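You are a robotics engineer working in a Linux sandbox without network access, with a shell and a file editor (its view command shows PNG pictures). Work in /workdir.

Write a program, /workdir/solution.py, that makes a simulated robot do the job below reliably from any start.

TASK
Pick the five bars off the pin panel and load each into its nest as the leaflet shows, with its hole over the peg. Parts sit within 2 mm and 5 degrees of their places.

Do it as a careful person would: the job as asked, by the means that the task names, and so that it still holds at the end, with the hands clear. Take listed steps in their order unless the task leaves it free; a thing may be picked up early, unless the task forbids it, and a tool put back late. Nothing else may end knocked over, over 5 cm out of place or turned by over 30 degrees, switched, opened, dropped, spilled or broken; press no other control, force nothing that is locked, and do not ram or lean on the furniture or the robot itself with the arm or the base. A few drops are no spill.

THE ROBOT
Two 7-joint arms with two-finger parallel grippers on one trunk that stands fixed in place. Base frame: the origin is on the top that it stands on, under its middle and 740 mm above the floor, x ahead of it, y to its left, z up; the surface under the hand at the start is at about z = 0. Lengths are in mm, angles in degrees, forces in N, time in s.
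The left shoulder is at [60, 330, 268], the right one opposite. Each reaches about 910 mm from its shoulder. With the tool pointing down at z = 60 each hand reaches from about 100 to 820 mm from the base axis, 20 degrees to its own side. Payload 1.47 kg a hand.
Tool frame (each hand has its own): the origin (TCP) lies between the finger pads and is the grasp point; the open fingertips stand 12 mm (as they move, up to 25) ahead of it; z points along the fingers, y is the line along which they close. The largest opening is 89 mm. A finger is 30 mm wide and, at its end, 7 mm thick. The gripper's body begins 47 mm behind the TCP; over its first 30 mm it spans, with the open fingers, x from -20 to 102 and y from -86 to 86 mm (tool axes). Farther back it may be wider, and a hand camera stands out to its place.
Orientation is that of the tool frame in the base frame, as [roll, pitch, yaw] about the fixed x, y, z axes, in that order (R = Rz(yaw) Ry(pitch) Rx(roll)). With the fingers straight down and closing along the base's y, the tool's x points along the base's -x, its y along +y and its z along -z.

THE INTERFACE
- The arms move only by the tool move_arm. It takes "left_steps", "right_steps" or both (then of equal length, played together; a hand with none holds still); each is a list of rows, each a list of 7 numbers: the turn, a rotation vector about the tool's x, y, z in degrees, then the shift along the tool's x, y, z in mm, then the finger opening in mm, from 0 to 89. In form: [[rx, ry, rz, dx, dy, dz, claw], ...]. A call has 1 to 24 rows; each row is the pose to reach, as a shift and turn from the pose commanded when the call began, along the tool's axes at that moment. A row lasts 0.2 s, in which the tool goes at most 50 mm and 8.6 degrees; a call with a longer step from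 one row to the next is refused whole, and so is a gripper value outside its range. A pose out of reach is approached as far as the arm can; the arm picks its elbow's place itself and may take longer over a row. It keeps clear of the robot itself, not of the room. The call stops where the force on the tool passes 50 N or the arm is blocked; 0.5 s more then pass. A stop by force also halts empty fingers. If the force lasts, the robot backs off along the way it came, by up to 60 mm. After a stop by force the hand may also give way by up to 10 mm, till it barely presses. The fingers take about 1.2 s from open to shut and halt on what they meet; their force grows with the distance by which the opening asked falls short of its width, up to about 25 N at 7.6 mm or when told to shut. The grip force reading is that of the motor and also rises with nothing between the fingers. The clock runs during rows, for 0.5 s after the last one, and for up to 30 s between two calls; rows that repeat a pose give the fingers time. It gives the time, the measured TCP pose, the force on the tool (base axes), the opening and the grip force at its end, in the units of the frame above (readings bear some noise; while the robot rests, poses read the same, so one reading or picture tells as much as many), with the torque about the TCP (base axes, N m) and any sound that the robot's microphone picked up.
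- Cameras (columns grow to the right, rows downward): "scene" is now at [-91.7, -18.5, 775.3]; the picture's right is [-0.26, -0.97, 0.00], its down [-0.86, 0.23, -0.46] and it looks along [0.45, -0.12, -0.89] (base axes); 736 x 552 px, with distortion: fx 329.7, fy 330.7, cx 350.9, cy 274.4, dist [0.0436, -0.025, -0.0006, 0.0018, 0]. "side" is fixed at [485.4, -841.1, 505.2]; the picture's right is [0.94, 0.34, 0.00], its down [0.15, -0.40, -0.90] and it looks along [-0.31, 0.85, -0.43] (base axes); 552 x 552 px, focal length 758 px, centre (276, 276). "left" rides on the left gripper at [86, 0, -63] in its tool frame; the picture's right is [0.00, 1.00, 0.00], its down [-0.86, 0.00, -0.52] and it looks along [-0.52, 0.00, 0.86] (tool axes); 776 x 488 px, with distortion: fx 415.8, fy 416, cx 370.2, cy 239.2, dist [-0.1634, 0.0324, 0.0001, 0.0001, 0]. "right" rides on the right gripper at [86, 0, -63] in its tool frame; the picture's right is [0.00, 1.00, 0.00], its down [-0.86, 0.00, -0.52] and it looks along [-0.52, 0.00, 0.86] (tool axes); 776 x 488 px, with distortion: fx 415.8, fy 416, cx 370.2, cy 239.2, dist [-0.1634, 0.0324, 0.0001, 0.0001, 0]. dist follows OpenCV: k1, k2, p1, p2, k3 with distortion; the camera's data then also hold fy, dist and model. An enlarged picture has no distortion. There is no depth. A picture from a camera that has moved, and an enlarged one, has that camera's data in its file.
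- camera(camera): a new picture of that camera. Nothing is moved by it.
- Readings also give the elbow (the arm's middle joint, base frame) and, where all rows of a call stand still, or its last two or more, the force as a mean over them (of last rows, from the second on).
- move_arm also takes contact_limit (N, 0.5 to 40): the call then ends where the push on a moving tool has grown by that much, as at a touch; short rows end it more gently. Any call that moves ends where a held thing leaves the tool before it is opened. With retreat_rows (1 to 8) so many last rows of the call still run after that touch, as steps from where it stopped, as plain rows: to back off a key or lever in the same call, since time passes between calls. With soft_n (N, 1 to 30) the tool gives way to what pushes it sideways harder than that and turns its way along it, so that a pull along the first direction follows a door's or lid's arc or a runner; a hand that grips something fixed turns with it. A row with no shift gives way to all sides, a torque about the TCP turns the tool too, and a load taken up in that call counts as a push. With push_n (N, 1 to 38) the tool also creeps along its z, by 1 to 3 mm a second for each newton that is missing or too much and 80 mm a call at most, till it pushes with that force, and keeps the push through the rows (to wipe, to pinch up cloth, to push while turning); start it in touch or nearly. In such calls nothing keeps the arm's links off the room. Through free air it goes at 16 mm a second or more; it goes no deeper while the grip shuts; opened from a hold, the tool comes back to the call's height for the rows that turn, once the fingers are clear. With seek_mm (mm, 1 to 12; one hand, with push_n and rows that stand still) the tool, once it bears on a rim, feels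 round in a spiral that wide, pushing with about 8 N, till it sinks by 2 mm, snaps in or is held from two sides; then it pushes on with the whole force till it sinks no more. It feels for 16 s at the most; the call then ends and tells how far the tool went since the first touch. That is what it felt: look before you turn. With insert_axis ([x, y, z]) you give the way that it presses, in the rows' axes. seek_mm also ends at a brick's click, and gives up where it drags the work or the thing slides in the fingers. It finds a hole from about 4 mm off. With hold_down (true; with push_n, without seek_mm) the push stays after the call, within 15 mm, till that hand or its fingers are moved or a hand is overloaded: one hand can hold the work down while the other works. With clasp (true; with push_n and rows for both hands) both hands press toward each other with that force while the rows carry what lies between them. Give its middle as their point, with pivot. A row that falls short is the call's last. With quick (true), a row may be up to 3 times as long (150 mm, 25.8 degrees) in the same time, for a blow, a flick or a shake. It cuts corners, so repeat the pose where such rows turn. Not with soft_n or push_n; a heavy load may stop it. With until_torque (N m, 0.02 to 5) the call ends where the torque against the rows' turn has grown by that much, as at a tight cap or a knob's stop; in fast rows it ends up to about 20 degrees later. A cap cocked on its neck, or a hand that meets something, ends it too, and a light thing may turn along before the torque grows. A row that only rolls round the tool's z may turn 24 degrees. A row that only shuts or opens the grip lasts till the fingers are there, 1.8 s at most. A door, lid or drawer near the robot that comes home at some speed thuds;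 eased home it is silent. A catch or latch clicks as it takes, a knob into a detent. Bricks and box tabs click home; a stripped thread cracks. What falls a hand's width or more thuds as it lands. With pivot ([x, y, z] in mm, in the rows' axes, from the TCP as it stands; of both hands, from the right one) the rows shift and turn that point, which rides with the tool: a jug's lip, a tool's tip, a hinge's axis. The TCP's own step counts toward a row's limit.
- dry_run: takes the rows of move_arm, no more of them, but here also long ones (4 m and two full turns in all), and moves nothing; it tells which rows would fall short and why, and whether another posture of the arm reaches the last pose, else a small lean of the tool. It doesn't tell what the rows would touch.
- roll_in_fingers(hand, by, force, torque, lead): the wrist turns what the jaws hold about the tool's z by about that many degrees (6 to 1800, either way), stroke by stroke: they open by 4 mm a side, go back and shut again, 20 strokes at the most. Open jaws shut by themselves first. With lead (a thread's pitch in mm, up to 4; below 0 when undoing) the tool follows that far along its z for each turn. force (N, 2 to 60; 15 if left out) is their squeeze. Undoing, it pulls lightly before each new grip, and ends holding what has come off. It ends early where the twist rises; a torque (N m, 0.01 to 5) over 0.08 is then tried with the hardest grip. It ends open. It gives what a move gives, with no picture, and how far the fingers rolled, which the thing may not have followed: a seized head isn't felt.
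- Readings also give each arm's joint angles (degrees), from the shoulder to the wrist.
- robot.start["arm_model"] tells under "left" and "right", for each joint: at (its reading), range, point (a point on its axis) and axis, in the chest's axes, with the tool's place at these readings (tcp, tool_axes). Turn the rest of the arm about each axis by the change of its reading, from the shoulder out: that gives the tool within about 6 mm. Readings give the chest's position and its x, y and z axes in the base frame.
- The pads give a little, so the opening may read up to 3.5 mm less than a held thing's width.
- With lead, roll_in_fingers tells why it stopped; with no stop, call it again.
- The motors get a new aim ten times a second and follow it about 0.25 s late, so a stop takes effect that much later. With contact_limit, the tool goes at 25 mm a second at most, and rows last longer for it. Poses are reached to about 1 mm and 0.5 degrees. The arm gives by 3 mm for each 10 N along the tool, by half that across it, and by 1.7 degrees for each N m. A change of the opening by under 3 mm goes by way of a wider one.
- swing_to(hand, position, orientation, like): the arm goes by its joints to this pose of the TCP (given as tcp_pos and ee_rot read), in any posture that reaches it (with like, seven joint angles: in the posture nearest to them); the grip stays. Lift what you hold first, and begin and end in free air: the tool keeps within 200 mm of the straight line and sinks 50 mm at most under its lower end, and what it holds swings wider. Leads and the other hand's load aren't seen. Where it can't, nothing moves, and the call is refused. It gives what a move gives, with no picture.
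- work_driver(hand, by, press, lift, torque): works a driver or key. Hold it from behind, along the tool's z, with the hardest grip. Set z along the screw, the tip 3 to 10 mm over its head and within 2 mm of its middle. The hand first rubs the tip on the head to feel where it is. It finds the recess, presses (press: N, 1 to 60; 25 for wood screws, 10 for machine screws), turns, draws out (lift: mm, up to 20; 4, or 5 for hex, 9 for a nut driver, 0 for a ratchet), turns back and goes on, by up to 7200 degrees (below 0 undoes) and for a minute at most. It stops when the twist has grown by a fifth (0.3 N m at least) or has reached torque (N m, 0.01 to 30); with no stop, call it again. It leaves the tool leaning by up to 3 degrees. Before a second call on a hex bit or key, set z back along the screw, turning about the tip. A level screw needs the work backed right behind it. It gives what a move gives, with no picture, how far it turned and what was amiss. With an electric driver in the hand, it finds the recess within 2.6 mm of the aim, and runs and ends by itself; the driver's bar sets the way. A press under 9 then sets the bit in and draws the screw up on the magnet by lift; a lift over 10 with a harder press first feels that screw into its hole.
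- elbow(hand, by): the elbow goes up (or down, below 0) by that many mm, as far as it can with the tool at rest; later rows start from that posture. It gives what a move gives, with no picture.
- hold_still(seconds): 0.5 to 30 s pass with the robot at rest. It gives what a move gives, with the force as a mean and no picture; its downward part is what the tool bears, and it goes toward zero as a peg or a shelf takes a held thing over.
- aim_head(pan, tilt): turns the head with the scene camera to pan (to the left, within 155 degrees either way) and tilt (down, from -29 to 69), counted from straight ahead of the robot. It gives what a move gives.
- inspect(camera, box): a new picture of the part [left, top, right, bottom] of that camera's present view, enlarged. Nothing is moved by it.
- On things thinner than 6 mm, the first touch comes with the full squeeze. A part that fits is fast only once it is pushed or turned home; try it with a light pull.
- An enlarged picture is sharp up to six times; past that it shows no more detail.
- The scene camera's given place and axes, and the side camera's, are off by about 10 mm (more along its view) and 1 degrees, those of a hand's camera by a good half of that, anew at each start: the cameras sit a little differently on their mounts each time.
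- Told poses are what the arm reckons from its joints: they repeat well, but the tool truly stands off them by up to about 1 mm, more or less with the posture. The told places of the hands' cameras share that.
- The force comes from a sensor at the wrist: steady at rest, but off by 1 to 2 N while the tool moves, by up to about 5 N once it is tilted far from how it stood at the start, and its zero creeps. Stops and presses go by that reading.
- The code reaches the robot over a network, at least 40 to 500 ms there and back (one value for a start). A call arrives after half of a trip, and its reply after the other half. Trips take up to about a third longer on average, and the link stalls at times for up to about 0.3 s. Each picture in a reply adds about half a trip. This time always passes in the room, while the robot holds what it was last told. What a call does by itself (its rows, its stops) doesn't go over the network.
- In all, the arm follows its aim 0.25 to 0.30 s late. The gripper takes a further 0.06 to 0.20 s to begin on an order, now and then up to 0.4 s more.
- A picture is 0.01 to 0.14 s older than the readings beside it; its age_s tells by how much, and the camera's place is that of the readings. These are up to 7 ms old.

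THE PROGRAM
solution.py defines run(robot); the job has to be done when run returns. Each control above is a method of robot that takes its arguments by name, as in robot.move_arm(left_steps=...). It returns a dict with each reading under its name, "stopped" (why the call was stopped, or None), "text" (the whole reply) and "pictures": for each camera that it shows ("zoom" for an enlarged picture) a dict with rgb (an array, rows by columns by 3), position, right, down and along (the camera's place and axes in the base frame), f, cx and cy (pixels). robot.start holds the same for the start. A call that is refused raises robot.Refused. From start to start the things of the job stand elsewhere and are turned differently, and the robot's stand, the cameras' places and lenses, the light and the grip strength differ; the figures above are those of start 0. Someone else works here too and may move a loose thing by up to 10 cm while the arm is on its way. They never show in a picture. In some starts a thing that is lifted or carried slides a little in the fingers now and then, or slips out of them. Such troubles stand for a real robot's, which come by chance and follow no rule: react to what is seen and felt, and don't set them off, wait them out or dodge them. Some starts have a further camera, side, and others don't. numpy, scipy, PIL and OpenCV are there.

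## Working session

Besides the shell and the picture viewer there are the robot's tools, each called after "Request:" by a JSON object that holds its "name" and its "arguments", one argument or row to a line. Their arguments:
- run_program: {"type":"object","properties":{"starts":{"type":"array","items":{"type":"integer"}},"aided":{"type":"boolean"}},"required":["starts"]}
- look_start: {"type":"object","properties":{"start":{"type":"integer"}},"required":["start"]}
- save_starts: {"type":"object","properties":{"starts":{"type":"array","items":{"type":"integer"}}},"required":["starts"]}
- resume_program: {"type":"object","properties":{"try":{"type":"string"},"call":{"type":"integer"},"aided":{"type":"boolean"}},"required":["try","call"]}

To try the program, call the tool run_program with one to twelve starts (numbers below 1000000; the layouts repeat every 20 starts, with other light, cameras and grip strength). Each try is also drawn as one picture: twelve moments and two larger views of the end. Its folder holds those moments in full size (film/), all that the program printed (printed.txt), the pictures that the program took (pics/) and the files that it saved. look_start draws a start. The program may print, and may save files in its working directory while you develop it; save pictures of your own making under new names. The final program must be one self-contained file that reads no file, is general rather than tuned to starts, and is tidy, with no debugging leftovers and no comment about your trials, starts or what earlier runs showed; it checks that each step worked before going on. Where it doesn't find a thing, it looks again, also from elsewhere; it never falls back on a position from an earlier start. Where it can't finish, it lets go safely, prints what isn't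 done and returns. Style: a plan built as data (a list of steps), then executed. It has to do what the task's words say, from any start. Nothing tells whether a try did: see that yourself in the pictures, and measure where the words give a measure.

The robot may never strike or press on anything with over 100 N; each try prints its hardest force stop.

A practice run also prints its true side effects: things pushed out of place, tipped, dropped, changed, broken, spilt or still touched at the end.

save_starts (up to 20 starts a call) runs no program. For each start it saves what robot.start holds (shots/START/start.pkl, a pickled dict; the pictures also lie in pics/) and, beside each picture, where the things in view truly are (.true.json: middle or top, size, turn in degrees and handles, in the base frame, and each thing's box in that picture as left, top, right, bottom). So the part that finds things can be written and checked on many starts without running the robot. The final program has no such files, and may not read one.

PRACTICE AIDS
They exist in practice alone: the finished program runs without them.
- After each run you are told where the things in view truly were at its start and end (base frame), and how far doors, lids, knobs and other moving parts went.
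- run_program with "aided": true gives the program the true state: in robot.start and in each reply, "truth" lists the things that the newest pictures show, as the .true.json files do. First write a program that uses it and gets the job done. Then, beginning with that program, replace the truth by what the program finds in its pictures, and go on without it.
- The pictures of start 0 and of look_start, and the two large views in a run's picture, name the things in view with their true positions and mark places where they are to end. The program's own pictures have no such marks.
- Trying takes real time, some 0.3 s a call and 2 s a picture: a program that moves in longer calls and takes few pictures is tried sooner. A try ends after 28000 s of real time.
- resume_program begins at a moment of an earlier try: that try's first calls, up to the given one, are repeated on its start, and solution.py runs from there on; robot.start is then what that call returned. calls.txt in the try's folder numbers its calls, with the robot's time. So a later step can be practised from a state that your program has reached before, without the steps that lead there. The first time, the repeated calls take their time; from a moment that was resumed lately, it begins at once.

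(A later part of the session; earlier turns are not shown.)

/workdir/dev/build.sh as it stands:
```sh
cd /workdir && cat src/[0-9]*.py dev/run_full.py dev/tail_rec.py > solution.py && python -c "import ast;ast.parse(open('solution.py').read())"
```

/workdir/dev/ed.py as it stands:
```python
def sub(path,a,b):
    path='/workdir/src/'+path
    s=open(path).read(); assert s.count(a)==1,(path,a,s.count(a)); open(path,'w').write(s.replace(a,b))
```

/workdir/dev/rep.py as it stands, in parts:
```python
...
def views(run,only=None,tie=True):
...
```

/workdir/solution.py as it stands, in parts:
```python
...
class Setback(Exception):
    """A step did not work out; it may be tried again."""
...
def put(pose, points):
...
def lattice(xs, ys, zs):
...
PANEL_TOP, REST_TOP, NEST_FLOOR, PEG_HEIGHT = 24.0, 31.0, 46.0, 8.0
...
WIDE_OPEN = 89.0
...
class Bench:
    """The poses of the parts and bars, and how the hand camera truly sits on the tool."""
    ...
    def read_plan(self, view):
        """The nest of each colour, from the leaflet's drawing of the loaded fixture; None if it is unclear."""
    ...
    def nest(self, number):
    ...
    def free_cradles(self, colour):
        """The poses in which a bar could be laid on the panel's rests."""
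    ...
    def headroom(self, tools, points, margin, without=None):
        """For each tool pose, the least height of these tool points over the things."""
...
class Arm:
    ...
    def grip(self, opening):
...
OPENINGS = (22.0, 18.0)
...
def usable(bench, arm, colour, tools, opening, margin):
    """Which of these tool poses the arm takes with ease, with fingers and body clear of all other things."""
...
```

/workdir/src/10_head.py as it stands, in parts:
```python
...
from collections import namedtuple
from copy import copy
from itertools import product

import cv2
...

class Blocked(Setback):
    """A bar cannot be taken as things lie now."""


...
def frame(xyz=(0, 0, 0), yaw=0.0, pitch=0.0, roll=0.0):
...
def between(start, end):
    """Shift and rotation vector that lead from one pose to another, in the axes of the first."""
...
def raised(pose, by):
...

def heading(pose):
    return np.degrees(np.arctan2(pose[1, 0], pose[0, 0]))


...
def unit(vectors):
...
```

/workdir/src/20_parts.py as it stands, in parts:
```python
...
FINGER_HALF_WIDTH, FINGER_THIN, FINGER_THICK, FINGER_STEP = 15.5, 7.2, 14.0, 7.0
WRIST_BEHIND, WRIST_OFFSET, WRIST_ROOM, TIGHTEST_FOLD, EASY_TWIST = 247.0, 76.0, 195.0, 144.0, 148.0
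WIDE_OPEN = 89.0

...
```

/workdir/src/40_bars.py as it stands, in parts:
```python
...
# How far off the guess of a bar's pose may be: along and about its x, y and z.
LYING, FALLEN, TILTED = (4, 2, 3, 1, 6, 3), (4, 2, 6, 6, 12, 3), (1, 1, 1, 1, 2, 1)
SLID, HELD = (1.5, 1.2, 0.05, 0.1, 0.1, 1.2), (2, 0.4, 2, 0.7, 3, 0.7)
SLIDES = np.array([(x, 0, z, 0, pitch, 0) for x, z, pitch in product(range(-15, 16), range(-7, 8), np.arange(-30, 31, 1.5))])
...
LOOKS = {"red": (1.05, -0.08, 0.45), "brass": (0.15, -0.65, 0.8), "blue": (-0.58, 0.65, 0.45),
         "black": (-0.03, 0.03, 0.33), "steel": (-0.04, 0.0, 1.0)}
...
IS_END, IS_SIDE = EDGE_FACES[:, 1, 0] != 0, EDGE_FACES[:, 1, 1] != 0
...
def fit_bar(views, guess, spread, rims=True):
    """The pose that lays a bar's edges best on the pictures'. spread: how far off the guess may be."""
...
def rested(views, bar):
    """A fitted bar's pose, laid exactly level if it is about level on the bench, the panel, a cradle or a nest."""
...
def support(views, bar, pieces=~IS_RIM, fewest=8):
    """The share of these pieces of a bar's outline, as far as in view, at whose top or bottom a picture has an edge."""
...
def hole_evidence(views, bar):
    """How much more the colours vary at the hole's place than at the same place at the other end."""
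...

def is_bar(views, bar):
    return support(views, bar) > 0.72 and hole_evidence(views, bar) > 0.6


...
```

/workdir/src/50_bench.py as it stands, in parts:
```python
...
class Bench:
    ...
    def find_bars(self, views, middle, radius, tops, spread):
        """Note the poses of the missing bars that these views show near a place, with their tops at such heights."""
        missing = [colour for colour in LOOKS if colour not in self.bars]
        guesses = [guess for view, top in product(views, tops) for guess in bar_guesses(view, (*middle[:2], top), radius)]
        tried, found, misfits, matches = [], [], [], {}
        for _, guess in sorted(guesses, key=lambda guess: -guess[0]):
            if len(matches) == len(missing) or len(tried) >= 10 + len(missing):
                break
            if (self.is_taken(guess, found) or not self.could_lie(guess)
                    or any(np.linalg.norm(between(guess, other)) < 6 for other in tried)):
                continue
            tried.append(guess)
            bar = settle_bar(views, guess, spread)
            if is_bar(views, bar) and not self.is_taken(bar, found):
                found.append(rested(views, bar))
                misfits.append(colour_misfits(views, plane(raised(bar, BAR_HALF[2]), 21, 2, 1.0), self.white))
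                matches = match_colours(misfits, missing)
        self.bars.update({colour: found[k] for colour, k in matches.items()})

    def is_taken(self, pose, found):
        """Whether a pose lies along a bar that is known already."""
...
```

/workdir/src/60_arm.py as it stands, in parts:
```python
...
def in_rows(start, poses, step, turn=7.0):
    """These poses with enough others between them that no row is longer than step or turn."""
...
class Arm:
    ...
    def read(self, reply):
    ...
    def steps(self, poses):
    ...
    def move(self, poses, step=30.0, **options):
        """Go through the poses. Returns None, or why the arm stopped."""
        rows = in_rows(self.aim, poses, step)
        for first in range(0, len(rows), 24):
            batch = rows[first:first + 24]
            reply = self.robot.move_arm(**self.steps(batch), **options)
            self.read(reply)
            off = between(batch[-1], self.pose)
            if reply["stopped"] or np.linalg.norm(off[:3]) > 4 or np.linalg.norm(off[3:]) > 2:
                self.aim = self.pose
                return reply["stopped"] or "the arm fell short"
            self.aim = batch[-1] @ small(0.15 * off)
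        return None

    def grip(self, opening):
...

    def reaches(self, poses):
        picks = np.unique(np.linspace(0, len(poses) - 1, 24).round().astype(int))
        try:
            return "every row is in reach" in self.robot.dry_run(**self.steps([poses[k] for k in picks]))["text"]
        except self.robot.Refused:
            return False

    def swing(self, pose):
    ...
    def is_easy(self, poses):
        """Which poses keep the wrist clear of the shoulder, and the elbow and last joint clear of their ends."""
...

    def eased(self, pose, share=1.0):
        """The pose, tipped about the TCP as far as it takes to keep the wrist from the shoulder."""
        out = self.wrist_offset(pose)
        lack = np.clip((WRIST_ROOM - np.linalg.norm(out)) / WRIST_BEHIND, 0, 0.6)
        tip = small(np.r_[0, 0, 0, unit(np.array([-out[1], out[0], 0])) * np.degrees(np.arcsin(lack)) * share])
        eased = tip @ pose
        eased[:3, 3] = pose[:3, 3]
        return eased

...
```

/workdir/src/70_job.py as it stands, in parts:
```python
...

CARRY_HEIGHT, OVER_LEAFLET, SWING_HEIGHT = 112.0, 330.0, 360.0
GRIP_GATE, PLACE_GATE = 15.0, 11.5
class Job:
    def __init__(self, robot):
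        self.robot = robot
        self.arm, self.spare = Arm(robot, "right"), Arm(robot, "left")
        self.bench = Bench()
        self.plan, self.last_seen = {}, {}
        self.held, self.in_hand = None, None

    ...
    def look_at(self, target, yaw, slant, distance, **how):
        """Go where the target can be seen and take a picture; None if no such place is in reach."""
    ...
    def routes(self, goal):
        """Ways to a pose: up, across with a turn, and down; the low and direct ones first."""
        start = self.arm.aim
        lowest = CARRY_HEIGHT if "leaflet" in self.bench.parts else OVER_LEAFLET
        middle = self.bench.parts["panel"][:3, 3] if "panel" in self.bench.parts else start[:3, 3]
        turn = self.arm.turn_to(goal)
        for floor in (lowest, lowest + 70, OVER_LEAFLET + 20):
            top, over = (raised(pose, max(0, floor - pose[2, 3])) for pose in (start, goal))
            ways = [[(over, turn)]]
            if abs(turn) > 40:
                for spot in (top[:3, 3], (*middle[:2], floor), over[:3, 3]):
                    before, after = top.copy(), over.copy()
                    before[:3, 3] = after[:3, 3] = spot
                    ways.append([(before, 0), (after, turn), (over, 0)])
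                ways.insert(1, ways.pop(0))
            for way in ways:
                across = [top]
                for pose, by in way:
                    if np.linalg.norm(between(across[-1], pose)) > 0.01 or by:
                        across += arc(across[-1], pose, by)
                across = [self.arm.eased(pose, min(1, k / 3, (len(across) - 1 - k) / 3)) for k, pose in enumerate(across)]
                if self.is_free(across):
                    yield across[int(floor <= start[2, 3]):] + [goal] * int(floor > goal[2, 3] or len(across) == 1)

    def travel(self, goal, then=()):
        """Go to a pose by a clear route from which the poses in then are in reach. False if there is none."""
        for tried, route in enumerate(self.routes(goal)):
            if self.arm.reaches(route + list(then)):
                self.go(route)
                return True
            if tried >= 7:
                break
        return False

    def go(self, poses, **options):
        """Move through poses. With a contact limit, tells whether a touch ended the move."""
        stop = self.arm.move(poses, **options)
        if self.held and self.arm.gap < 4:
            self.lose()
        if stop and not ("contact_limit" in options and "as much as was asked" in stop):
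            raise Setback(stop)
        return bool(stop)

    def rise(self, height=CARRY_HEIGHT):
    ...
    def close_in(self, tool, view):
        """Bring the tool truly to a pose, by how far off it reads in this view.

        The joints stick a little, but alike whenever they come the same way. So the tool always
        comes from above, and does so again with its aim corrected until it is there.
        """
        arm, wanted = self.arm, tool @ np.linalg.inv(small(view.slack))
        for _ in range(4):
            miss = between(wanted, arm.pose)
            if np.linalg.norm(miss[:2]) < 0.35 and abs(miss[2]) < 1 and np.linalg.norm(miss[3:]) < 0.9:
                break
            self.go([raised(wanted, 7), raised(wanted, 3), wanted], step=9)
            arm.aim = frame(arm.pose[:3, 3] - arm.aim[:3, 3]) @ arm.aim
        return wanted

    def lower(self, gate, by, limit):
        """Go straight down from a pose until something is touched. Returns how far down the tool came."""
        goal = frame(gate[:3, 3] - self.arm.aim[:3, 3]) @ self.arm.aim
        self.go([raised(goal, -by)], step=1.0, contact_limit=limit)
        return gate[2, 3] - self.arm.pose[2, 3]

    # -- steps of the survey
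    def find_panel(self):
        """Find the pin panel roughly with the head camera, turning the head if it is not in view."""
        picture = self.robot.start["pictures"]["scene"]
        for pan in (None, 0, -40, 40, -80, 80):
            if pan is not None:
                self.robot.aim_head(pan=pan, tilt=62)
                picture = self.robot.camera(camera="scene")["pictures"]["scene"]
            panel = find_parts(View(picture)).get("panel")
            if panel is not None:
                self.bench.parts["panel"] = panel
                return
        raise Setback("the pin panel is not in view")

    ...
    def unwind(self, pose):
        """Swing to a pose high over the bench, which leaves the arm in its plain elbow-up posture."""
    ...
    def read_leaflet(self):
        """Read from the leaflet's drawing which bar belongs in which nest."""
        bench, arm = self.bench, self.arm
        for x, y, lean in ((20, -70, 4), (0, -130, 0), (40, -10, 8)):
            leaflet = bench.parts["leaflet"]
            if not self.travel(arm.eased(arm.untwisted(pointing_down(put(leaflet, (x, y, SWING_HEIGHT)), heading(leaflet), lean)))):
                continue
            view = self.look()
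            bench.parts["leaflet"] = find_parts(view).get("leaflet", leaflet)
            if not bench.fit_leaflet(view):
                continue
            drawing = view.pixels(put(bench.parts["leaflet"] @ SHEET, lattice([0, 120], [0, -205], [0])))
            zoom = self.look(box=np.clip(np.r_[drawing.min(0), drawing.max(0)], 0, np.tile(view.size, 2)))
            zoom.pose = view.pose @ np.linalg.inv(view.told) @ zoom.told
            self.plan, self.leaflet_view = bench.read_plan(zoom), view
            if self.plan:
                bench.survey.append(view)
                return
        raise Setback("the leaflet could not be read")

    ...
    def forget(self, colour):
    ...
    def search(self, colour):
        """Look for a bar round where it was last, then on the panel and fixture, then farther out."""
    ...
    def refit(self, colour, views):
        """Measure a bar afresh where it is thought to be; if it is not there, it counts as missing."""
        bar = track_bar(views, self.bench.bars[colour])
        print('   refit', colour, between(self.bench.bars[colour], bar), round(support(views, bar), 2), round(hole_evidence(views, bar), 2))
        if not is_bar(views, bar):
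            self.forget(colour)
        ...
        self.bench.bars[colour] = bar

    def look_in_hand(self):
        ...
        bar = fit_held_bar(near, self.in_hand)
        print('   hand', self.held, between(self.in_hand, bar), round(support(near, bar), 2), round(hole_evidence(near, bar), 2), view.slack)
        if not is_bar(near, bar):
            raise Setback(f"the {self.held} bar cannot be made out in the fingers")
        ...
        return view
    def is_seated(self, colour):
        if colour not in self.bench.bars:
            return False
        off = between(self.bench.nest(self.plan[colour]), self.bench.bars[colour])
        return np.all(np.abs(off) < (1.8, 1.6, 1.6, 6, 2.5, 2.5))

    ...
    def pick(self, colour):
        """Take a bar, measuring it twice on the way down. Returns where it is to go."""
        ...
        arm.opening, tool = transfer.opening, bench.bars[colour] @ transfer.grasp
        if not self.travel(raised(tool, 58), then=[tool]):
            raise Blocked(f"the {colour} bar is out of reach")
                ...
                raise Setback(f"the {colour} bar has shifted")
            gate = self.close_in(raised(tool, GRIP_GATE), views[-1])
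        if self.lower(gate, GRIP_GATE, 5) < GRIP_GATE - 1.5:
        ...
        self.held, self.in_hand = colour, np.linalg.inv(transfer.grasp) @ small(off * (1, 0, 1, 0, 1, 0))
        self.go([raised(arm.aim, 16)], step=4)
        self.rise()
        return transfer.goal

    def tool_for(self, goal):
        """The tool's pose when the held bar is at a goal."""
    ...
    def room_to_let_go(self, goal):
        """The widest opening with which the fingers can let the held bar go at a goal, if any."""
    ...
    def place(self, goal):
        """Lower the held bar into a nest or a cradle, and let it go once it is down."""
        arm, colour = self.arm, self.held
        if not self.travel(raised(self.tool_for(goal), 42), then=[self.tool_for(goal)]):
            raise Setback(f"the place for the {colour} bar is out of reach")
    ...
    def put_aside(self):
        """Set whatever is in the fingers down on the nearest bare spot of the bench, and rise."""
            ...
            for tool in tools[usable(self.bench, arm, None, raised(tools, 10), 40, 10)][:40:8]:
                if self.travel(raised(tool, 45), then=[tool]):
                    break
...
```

```bash
cd /workdir/dev && python - <<'EOF'
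from ed import sub
sub('10_head.py','''from itertools import product
''','''from itertools import islice, product
''')
sub('10_head.py','''class Blocked(Setback):''','''class OutOfReach(Setback):
    """The arm cannot follow a way."""


class Blocked(Setback):''')
sub('10_head.py','''def heading(pose):''','''def backed_off(tool, by):
    """A tool pose, moved up as steeply as the plane of its pads allows."""
    return frame(by * unit(np.array([0, 0, 1]) - tool[2, 1] * tool[:3, 1])) @ tool


def heading(pose):''')
sub('20_parts.py','''WRIST_BEHIND, WRIST_OFFSET, WRIST_ROOM, TIGHTEST_FOLD, EASY_TWIST = 247.0, 76.0, 195.0, 144.0, 148.0
''','''WRIST_BEHIND, WRIST_OFFSET, TIGHTEST_FOLD, EASY_TWIST = 247.0, 76.0, 144.0, 148.0
WRIST_ROOM, WRIST_ROOM_ON_THE_WAY = 195.0, 225.0
''')
sub('40_bars.py','''def is_bar(views, bar):
    return support(views, bar) > 0.72 and hole_evidence(views, bar) > 0.6
''','''def is_there(views, bar):
    """Whether the pictures show a bar's sides and ends at this pose."""
    return support(views, bar) > 0.72 and support(views, bar, IS_END, 2) > 0.55
''')
sub('50_bench.py','if is_bar(views, bar) and not self.is_taken(bar, found):','if is_there(views, bar) and hole_evidence(views, bar) > 0.6 and not self.is_taken(bar, found):')
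sub('60_arm.py','''        """Go through the poses. Returns None, or why the arm stopped."""''','''        """Go through the poses. Returns None, or why the robot stopped the move."""''')
sub('60_arm.py','''                self.aim = self.pose
                return reply["stopped"] or "the arm fell short"
''','''                self.aim = self.pose
                if reply["stopped"]:
                    return reply["stopped"]
                raise OutOfReach("the arm fell short")
''')
sub('60_arm.py','''    def reaches(self, poses):
        picks = np.unique(np.linspace(0, len(poses) - 1, 24).round().astype(int))
        try:
            return "every row is in reach" in self.robot.dry_run(**self.steps([poses[k] for k in picks]))["text"]
        except self.robot.Refused:
            return False
''','''    def trim(self):
        """Count the next shifts from where the tool reads."""
        self.aim = frame(self.pose[:3, 3] - self.aim[:3, 3]) @ self.aim

    def reaches(self, rows):
        try:
            return "every row is in reach" in self.robot.dry_run(**self.steps(rows))["text"]
        except self.robot.Refused:
            return False

    def raise_elbow(self):
        """Bring the elbow up again if it has sunk toward the side where it brings the arm against the trunk."""
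        if self.joints[2] > 10:
            with suppress(self.robot.Refused):
                self.read(self.robot.elbow(hand=self.side, by=150))
                self.aim = self.pose
''')
sub('10_head.py','''from copy import copy
''','''from contextlib import suppress
from copy import copy
''')
sub('60_arm.py','''    def eased(self, pose, share=1.0):''','''    def eased(self, pose, room=WRIST_ROOM, share=1.0):''')
sub('60_arm.py','np.clip((WRIST_ROOM - np.linalg.norm(out))','np.clip((room - np.linalg.norm(out))')
sub('70_job.py','''                across = [self.arm.eased(pose, min(1, k / 3, (len(across) - 1 - k) / 3)) for k, pose in enumerate(across)]
''','''                across = [self.arm.eased(pose, WRIST_ROOM_ON_THE_WAY, min(1, k / 3, (len(across) - 1 - k) / 3))
                          for k, pose in enumerate(across)]
''')
s=open('/workdir/src/70_job.py').read()
a=s.index('    def travel(self'); b=s.index('    def go(self')
s=s[:a]+'''    def follow(self, route):
        """Go along a route, each leg after a dry run of it."""
        rows = in_rows(self.arm.aim, route, 29, 6.8)
        for first in range(0, len(rows), 23):
            self.arm.raise_elbow()
            if not self.arm.reaches(rows[first:first + 23]):
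                raise OutOfReach("the way is out of reach")
            self.go(rows[first:first + 23])

    def travel(self, goal, may_unwind=True):
        """Go to a pose by a clear route; where the arm cannot go on, by the next one. False if none is left."""
        for tried in range(8):
            for route in islice(self.routes(goal), tried, tried + 1):
                with suppress(OutOfReach):
                    self.follow(route)
                    return True
        return may_unwind and self.arm.is_easy(goal[None])[0] and self.unwind(goal) and self.travel(goal, False)

    def hover(self, tool, height):
        """Go to a place over a pose. False unless the arm can come down to that pose from there."""
        if not self.travel(backed_off(tool, height)):
            return False
        self.arm.raise_elbow()
        return self.arm.reaches(in_rows(self.arm.aim, [tool], 20))

'''+s[b:]
open('/workdir/src/70_job.py','w').write(s)
sub('70_job.py','''            self.go([raised(wanted, 7), raised(wanted, 3), wanted], step=9)
            arm.aim = frame(arm.pose[:3, 3] - arm.aim[:3, 3]) @ arm.aim
''','''            self.go([backed_off(wanted, 7), backed_off(wanted, 3), wanted], step=9)
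            arm.trim()
''')
sub('70_job.py','''        self.go([raised(goal, -by)], step=1.0, contact_limit=limit)
        return gate[2, 3] - self.arm.pose[2, 3]
''','''        self.go([backed_off(goal, -by)], step=1.0, contact_limit=limit)
        return np.linalg.norm((gate - self.arm.pose)[:3, 3])
''')
sub('70_job.py','''        print('   refit', colour, between(self.bench.bars[colour], bar), round(support(views, bar), 2), round(hole_evidence(views, bar), 2))
        if not is_bar(views, bar):''','''        print('   refit', colour, between(self.bench.bars[colour], bar), round(support(views, bar), 2), round(support(views, bar, IS_END, 2), 2), round(hole_evidence(views, bar), 2))
        if not is_there(views, bar):''')
sub('70_job.py','''round(support(near, bar), 2), round(hole_evidence(near, bar), 2), view.slack)
        if not is_bar(near, bar):''','''round(support(near, bar), 2), round(support(near, bar, IS_END, 2), 2), round(hole_evidence(near, bar), 2), len(view.sightings))
        if not is_there(near, bar):''')
sub('70_job.py','(1.8, 1.6, 1.6, 6, 2.5, 2.5)','(2.6, 1.8, 2, 8, 3, 3)')
sub('70_job.py','''        if not self.travel(raised(tool, 58), then=[tool]):''','''        if not self.hover(tool, 58):''')
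sub('70_job.py','self.close_in(raised(tool, GRIP_GATE), views[-1])','self.close_in(backed_off(tool, GRIP_GATE), views[-1])')
sub('70_job.py','''        self.go([raised(arm.aim, 16)], step=4)
        self.rise()
''','''        self.go([backed_off(arm.aim, 16)], step=4)
        self.rise()
''')
sub('70_job.py','''        if not self.travel(raised(self.tool_for(goal), 42), then=[self.tool_for(goal)]):''','''        if not self.hover(self.tool_for(goal), 42):''')
sub('70_job.py','''                if self.travel(raised(tool, 45), then=[tool]):''','''                if self.hover(tool, 45):''')
EOF
grep -n "rise\|put_aside" ../src/70_job.py
```

```text
116:    def rise(self, height=CARRY_HEIGHT):
329:        self.rise()
366:        """Open, rise, and measure where the bar has come to lie."""
371:        self.rise(self.arm.aim[2, 3] + 34)
374:    def put_aside(self):
375:        """Set whatever is in the fingers down on the nearest bare spot of the bench, and rise."""
378:            self.rise()
388:        self.rise()
403:                self.put_aside()
```

```bash
cd /workdir/dev && python - <<'EOF'
from ed import sub
s=open('/workdir/src/70_job.py').read()
a=s.index('    def put_aside(self')
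s=s[:a]+'''    def put_on_bench(self):
        """Set the held bar down by touch on the nearest bare spot of the bench."""
        arm = self.arm
        spots = sorted(lattice(*[np.arange(-240, 241, 20)] * 2, [0]), key=np.linalg.norm)
        tools = np.array([frame(spot - (0, 0, arm.aim[2, 3] - 30)) @ arm.aim for spot in spots])
        tools = tools[self.bench.headroom(tools, lattice(*[np.arange(-45, 46, 15)] * 2, [22]), 10) > 0]
        for tool in tools[usable(self.bench, arm, None, raised(tools, 10), 40, 10)][:40:8]:
            if self.hover(tool, 45):
                break
        self.go([raised(arm.aim, 20 - arm.aim[2, 3])], step=1.5, contact_limit=4)
        self.last_seen[self.held], self.held = arm.pose[:3, 3], None

    def free_hand(self):
        """Leave the hand empty, open and raised. A bar that it holds goes into a free cradle, or else on the bench."""
        arm = self.arm
        with suppress(Setback):
            if self.held:
                self.rise()
                cradles = [cradle for cradle in self.bench.free_cradles(self.held) if self.room_to_let_go(cradle)]
                if cradles:
                    self.place(min(cradles, key=lambda cradle: np.linalg.norm(between(arm.aim, self.tool_for(cradle)))))
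        with suppress(Setback):
            if self.held:
                self.rise()
                self.put_on_bench()
        if self.held:
            raise Setback(f"the {self.held} bar could not be set down")
        if arm.opening < OPENINGS[-1]:
            arm.grip(OPENINGS[0])
        self.rise()

    # -- steps of the loading

    def load(self, colour):
        """Bring a bar into its nest, by way of a cradle if it cannot be gripped well where it lies."""
        for _ in range(8):
            try:
                self.free_hand()
                if colour not in self.bench.bars:
                    self.search(colour)
                if self.is_seated(colour):
                    return
                self.place(self.pick(colour))
            except Blocked:
                raise
            except Setback as setback:
                print(f"{setback}; trying again")
        if not self.is_seated(colour):
            raise Setback("it failed too often")

    def check_nests(self):
        """Measure the loaded bars once more, from two places, so that their height and slope show too."""
        self.free_hand()
        self.arm.opening, fixture = WIDE_OPEN, self.bench.parts["fixture"]
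        views = [view for y in (-50, 50) if (view := self.look_at(put(fixture, (0, y, NEST_FLOOR)), heading(fixture), 4, 200))]
        if not views:
            raise Setback("the fixture cannot be looked at")
        for colour in filter(self.is_seated, LOOKS):
            bar = rested(views, fit_bar(views, self.bench.bars[colour], PERCHED))
            print('   check', colour, between(self.bench.nest(self.plan[colour]), bar), round(support(views, bar), 2), round(support(views, bar, IS_END, 2), 2), round(hole_evidence(views, bar), 2))
            self.bench.bars[colour] = bar
            if not (is_there(views, bar) and hole_evidence(views, bar) > 0):
                self.forget(colour)

    def withdraw(self):
        self.free_hand()
        self.rise(CLEAR_HEIGHT)

    def unloaded(self):
        """The bars that are not in their nests: those that lie highest first, the missing ones last."""
        heights = {colour: bar[2, 3] for colour, bar in self.bench.bars.items()}
        return sorted((colour for colour in LOOKS if not self.is_seated(colour)), key=lambda colour: -heights.get(colour, 0))
'''
open('/workdir/src/70_job.py','w').write(s)
sub('70_job.py','CARRY_HEIGHT, OVER_LEAFLET, SWING_HEIGHT = 112.0, 330.0, 360.0','CARRY_HEIGHT, CLEAR_HEIGHT, OVER_LEAFLET, SWING_HEIGHT = 112.0, 220.0, 330.0, 360.0')
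sub('70_job.py','''        if colour not in self.bench.bars:
            return False
        off''','''        if colour not in self.bench.bars:
            return False
        off''')
sub('70_job.py','''        picture = self.robot.start["pictures"]["scene"]
''','''        self.bench, picture = Bench(), self.robot.start["pictures"]["scene"]
''')
sub('70_job.py','''            self.plan, self.leaflet_view = bench.read_plan(zoom), view
            if self.plan:
''','''            self.nests, self.leaflet_view = bench.read_plan(zoom), view
            if self.nests:
''')
s=open('/workdir/src/70_job.py').read().replace('self.plan[','self.nests[').replace('self.plan, self.last_seen = {}, {}','self.nests, self.last_seen, self.leaflet_view = None, {}, None')
open('/workdir/src/70_job.py','w').write(s)
sub('40_bars.py','''LYING, FALLEN, TILTED = (4, 2, 3, 1, 6, 3), (4, 2, 6, 6, 12, 3), (1, 1, 1, 1, 2, 1)
''','''LYING, FALLEN, PERCHED, TILTED = (4, 2, 3, 1, 6, 3), (4, 2, 6, 6, 12, 3), (1.5, 1, 2, 1, 3, 1), (1, 1, 1, 1, 2, 1)
''')
open('/workdir/src/80_plan.py','w').write('''# ---------------------------------------------------------------- the plan

# A step that is needed by the ones after it ends its plan if it fails.
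Step = namedtuple("Step", "what action arguments needed")

SURVEY = [
    Step("find the pin panel", Job.find_panel, (), True),
    Step("make room for the right hand", Job.make_room, (), True),
    Step("find the fixture and the leaflet", Job.overview, (), True),
    Step("read the leaflet", Job.read_leaflet, (), True),
    Step("measure the panel and the fixture", Job.calibrate, (), True),
    Step("find the bars", Job.find_bars, (), True),
]
CLOSING = [Step("take the hand clear", Job.withdraw, (), True)]
SURVEY_ROUNDS, LOADING_ROUNDS = 3, 4


def loading_plan(job):
    """A step for each bar that is not in its nest, and a check of all the nests."""
    return [Step(f"load the {colour} bar into nest {job.nests[colour] + 1}", Job.load, (colour,), False)
            for colour in job.unloaded()] + [Step("check the nests", Job.check_nests, (), True)]


def carry_out(job, plan):
    """Do the steps in their order. Returns whether the plan's end was reached."""
    for step in plan:
        try:
            step.action(job, *step.arguments)
        except (Setback, job.robot.Refused) as trouble:
            print(f"could not {step.what}: {trouble}")
            if step.needed:
                return False
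    return True


def run(robot):
    job, checked = Job(robot), False
    if any(carry_out(job, SURVEY) for _ in range(SURVEY_ROUNDS)):
        for _ in range(LOADING_ROUNDS):
            checked = carry_out(job, loading_plan(job))
            if checked and not job.unloaded():
                break
    carry_out(job, CLOSING)
    for colour in job.unloaded():
        print(f"NOT DONE: the {colour} bar is not in its nest")
    if not job.unloaded():
        print("all five bars are in their nests" + ("" if checked else ", but they could not be checked at the end"))
''')
EOF
echo 'cd /workdir && cat src/[0-9]*.py $EXTRA dev/tail_rec.py > solution.py && python -c "import ast;ast.parse(open(\"solution.py\").read())"' > build.sh; sh build.sh; python -m pyflakes ../solution.py 2>&1 | head; python -c "
import sys; sys.path.insert(0,'/workdir'); import solution"
```

```text
python3.13: No module named pyflakes
```

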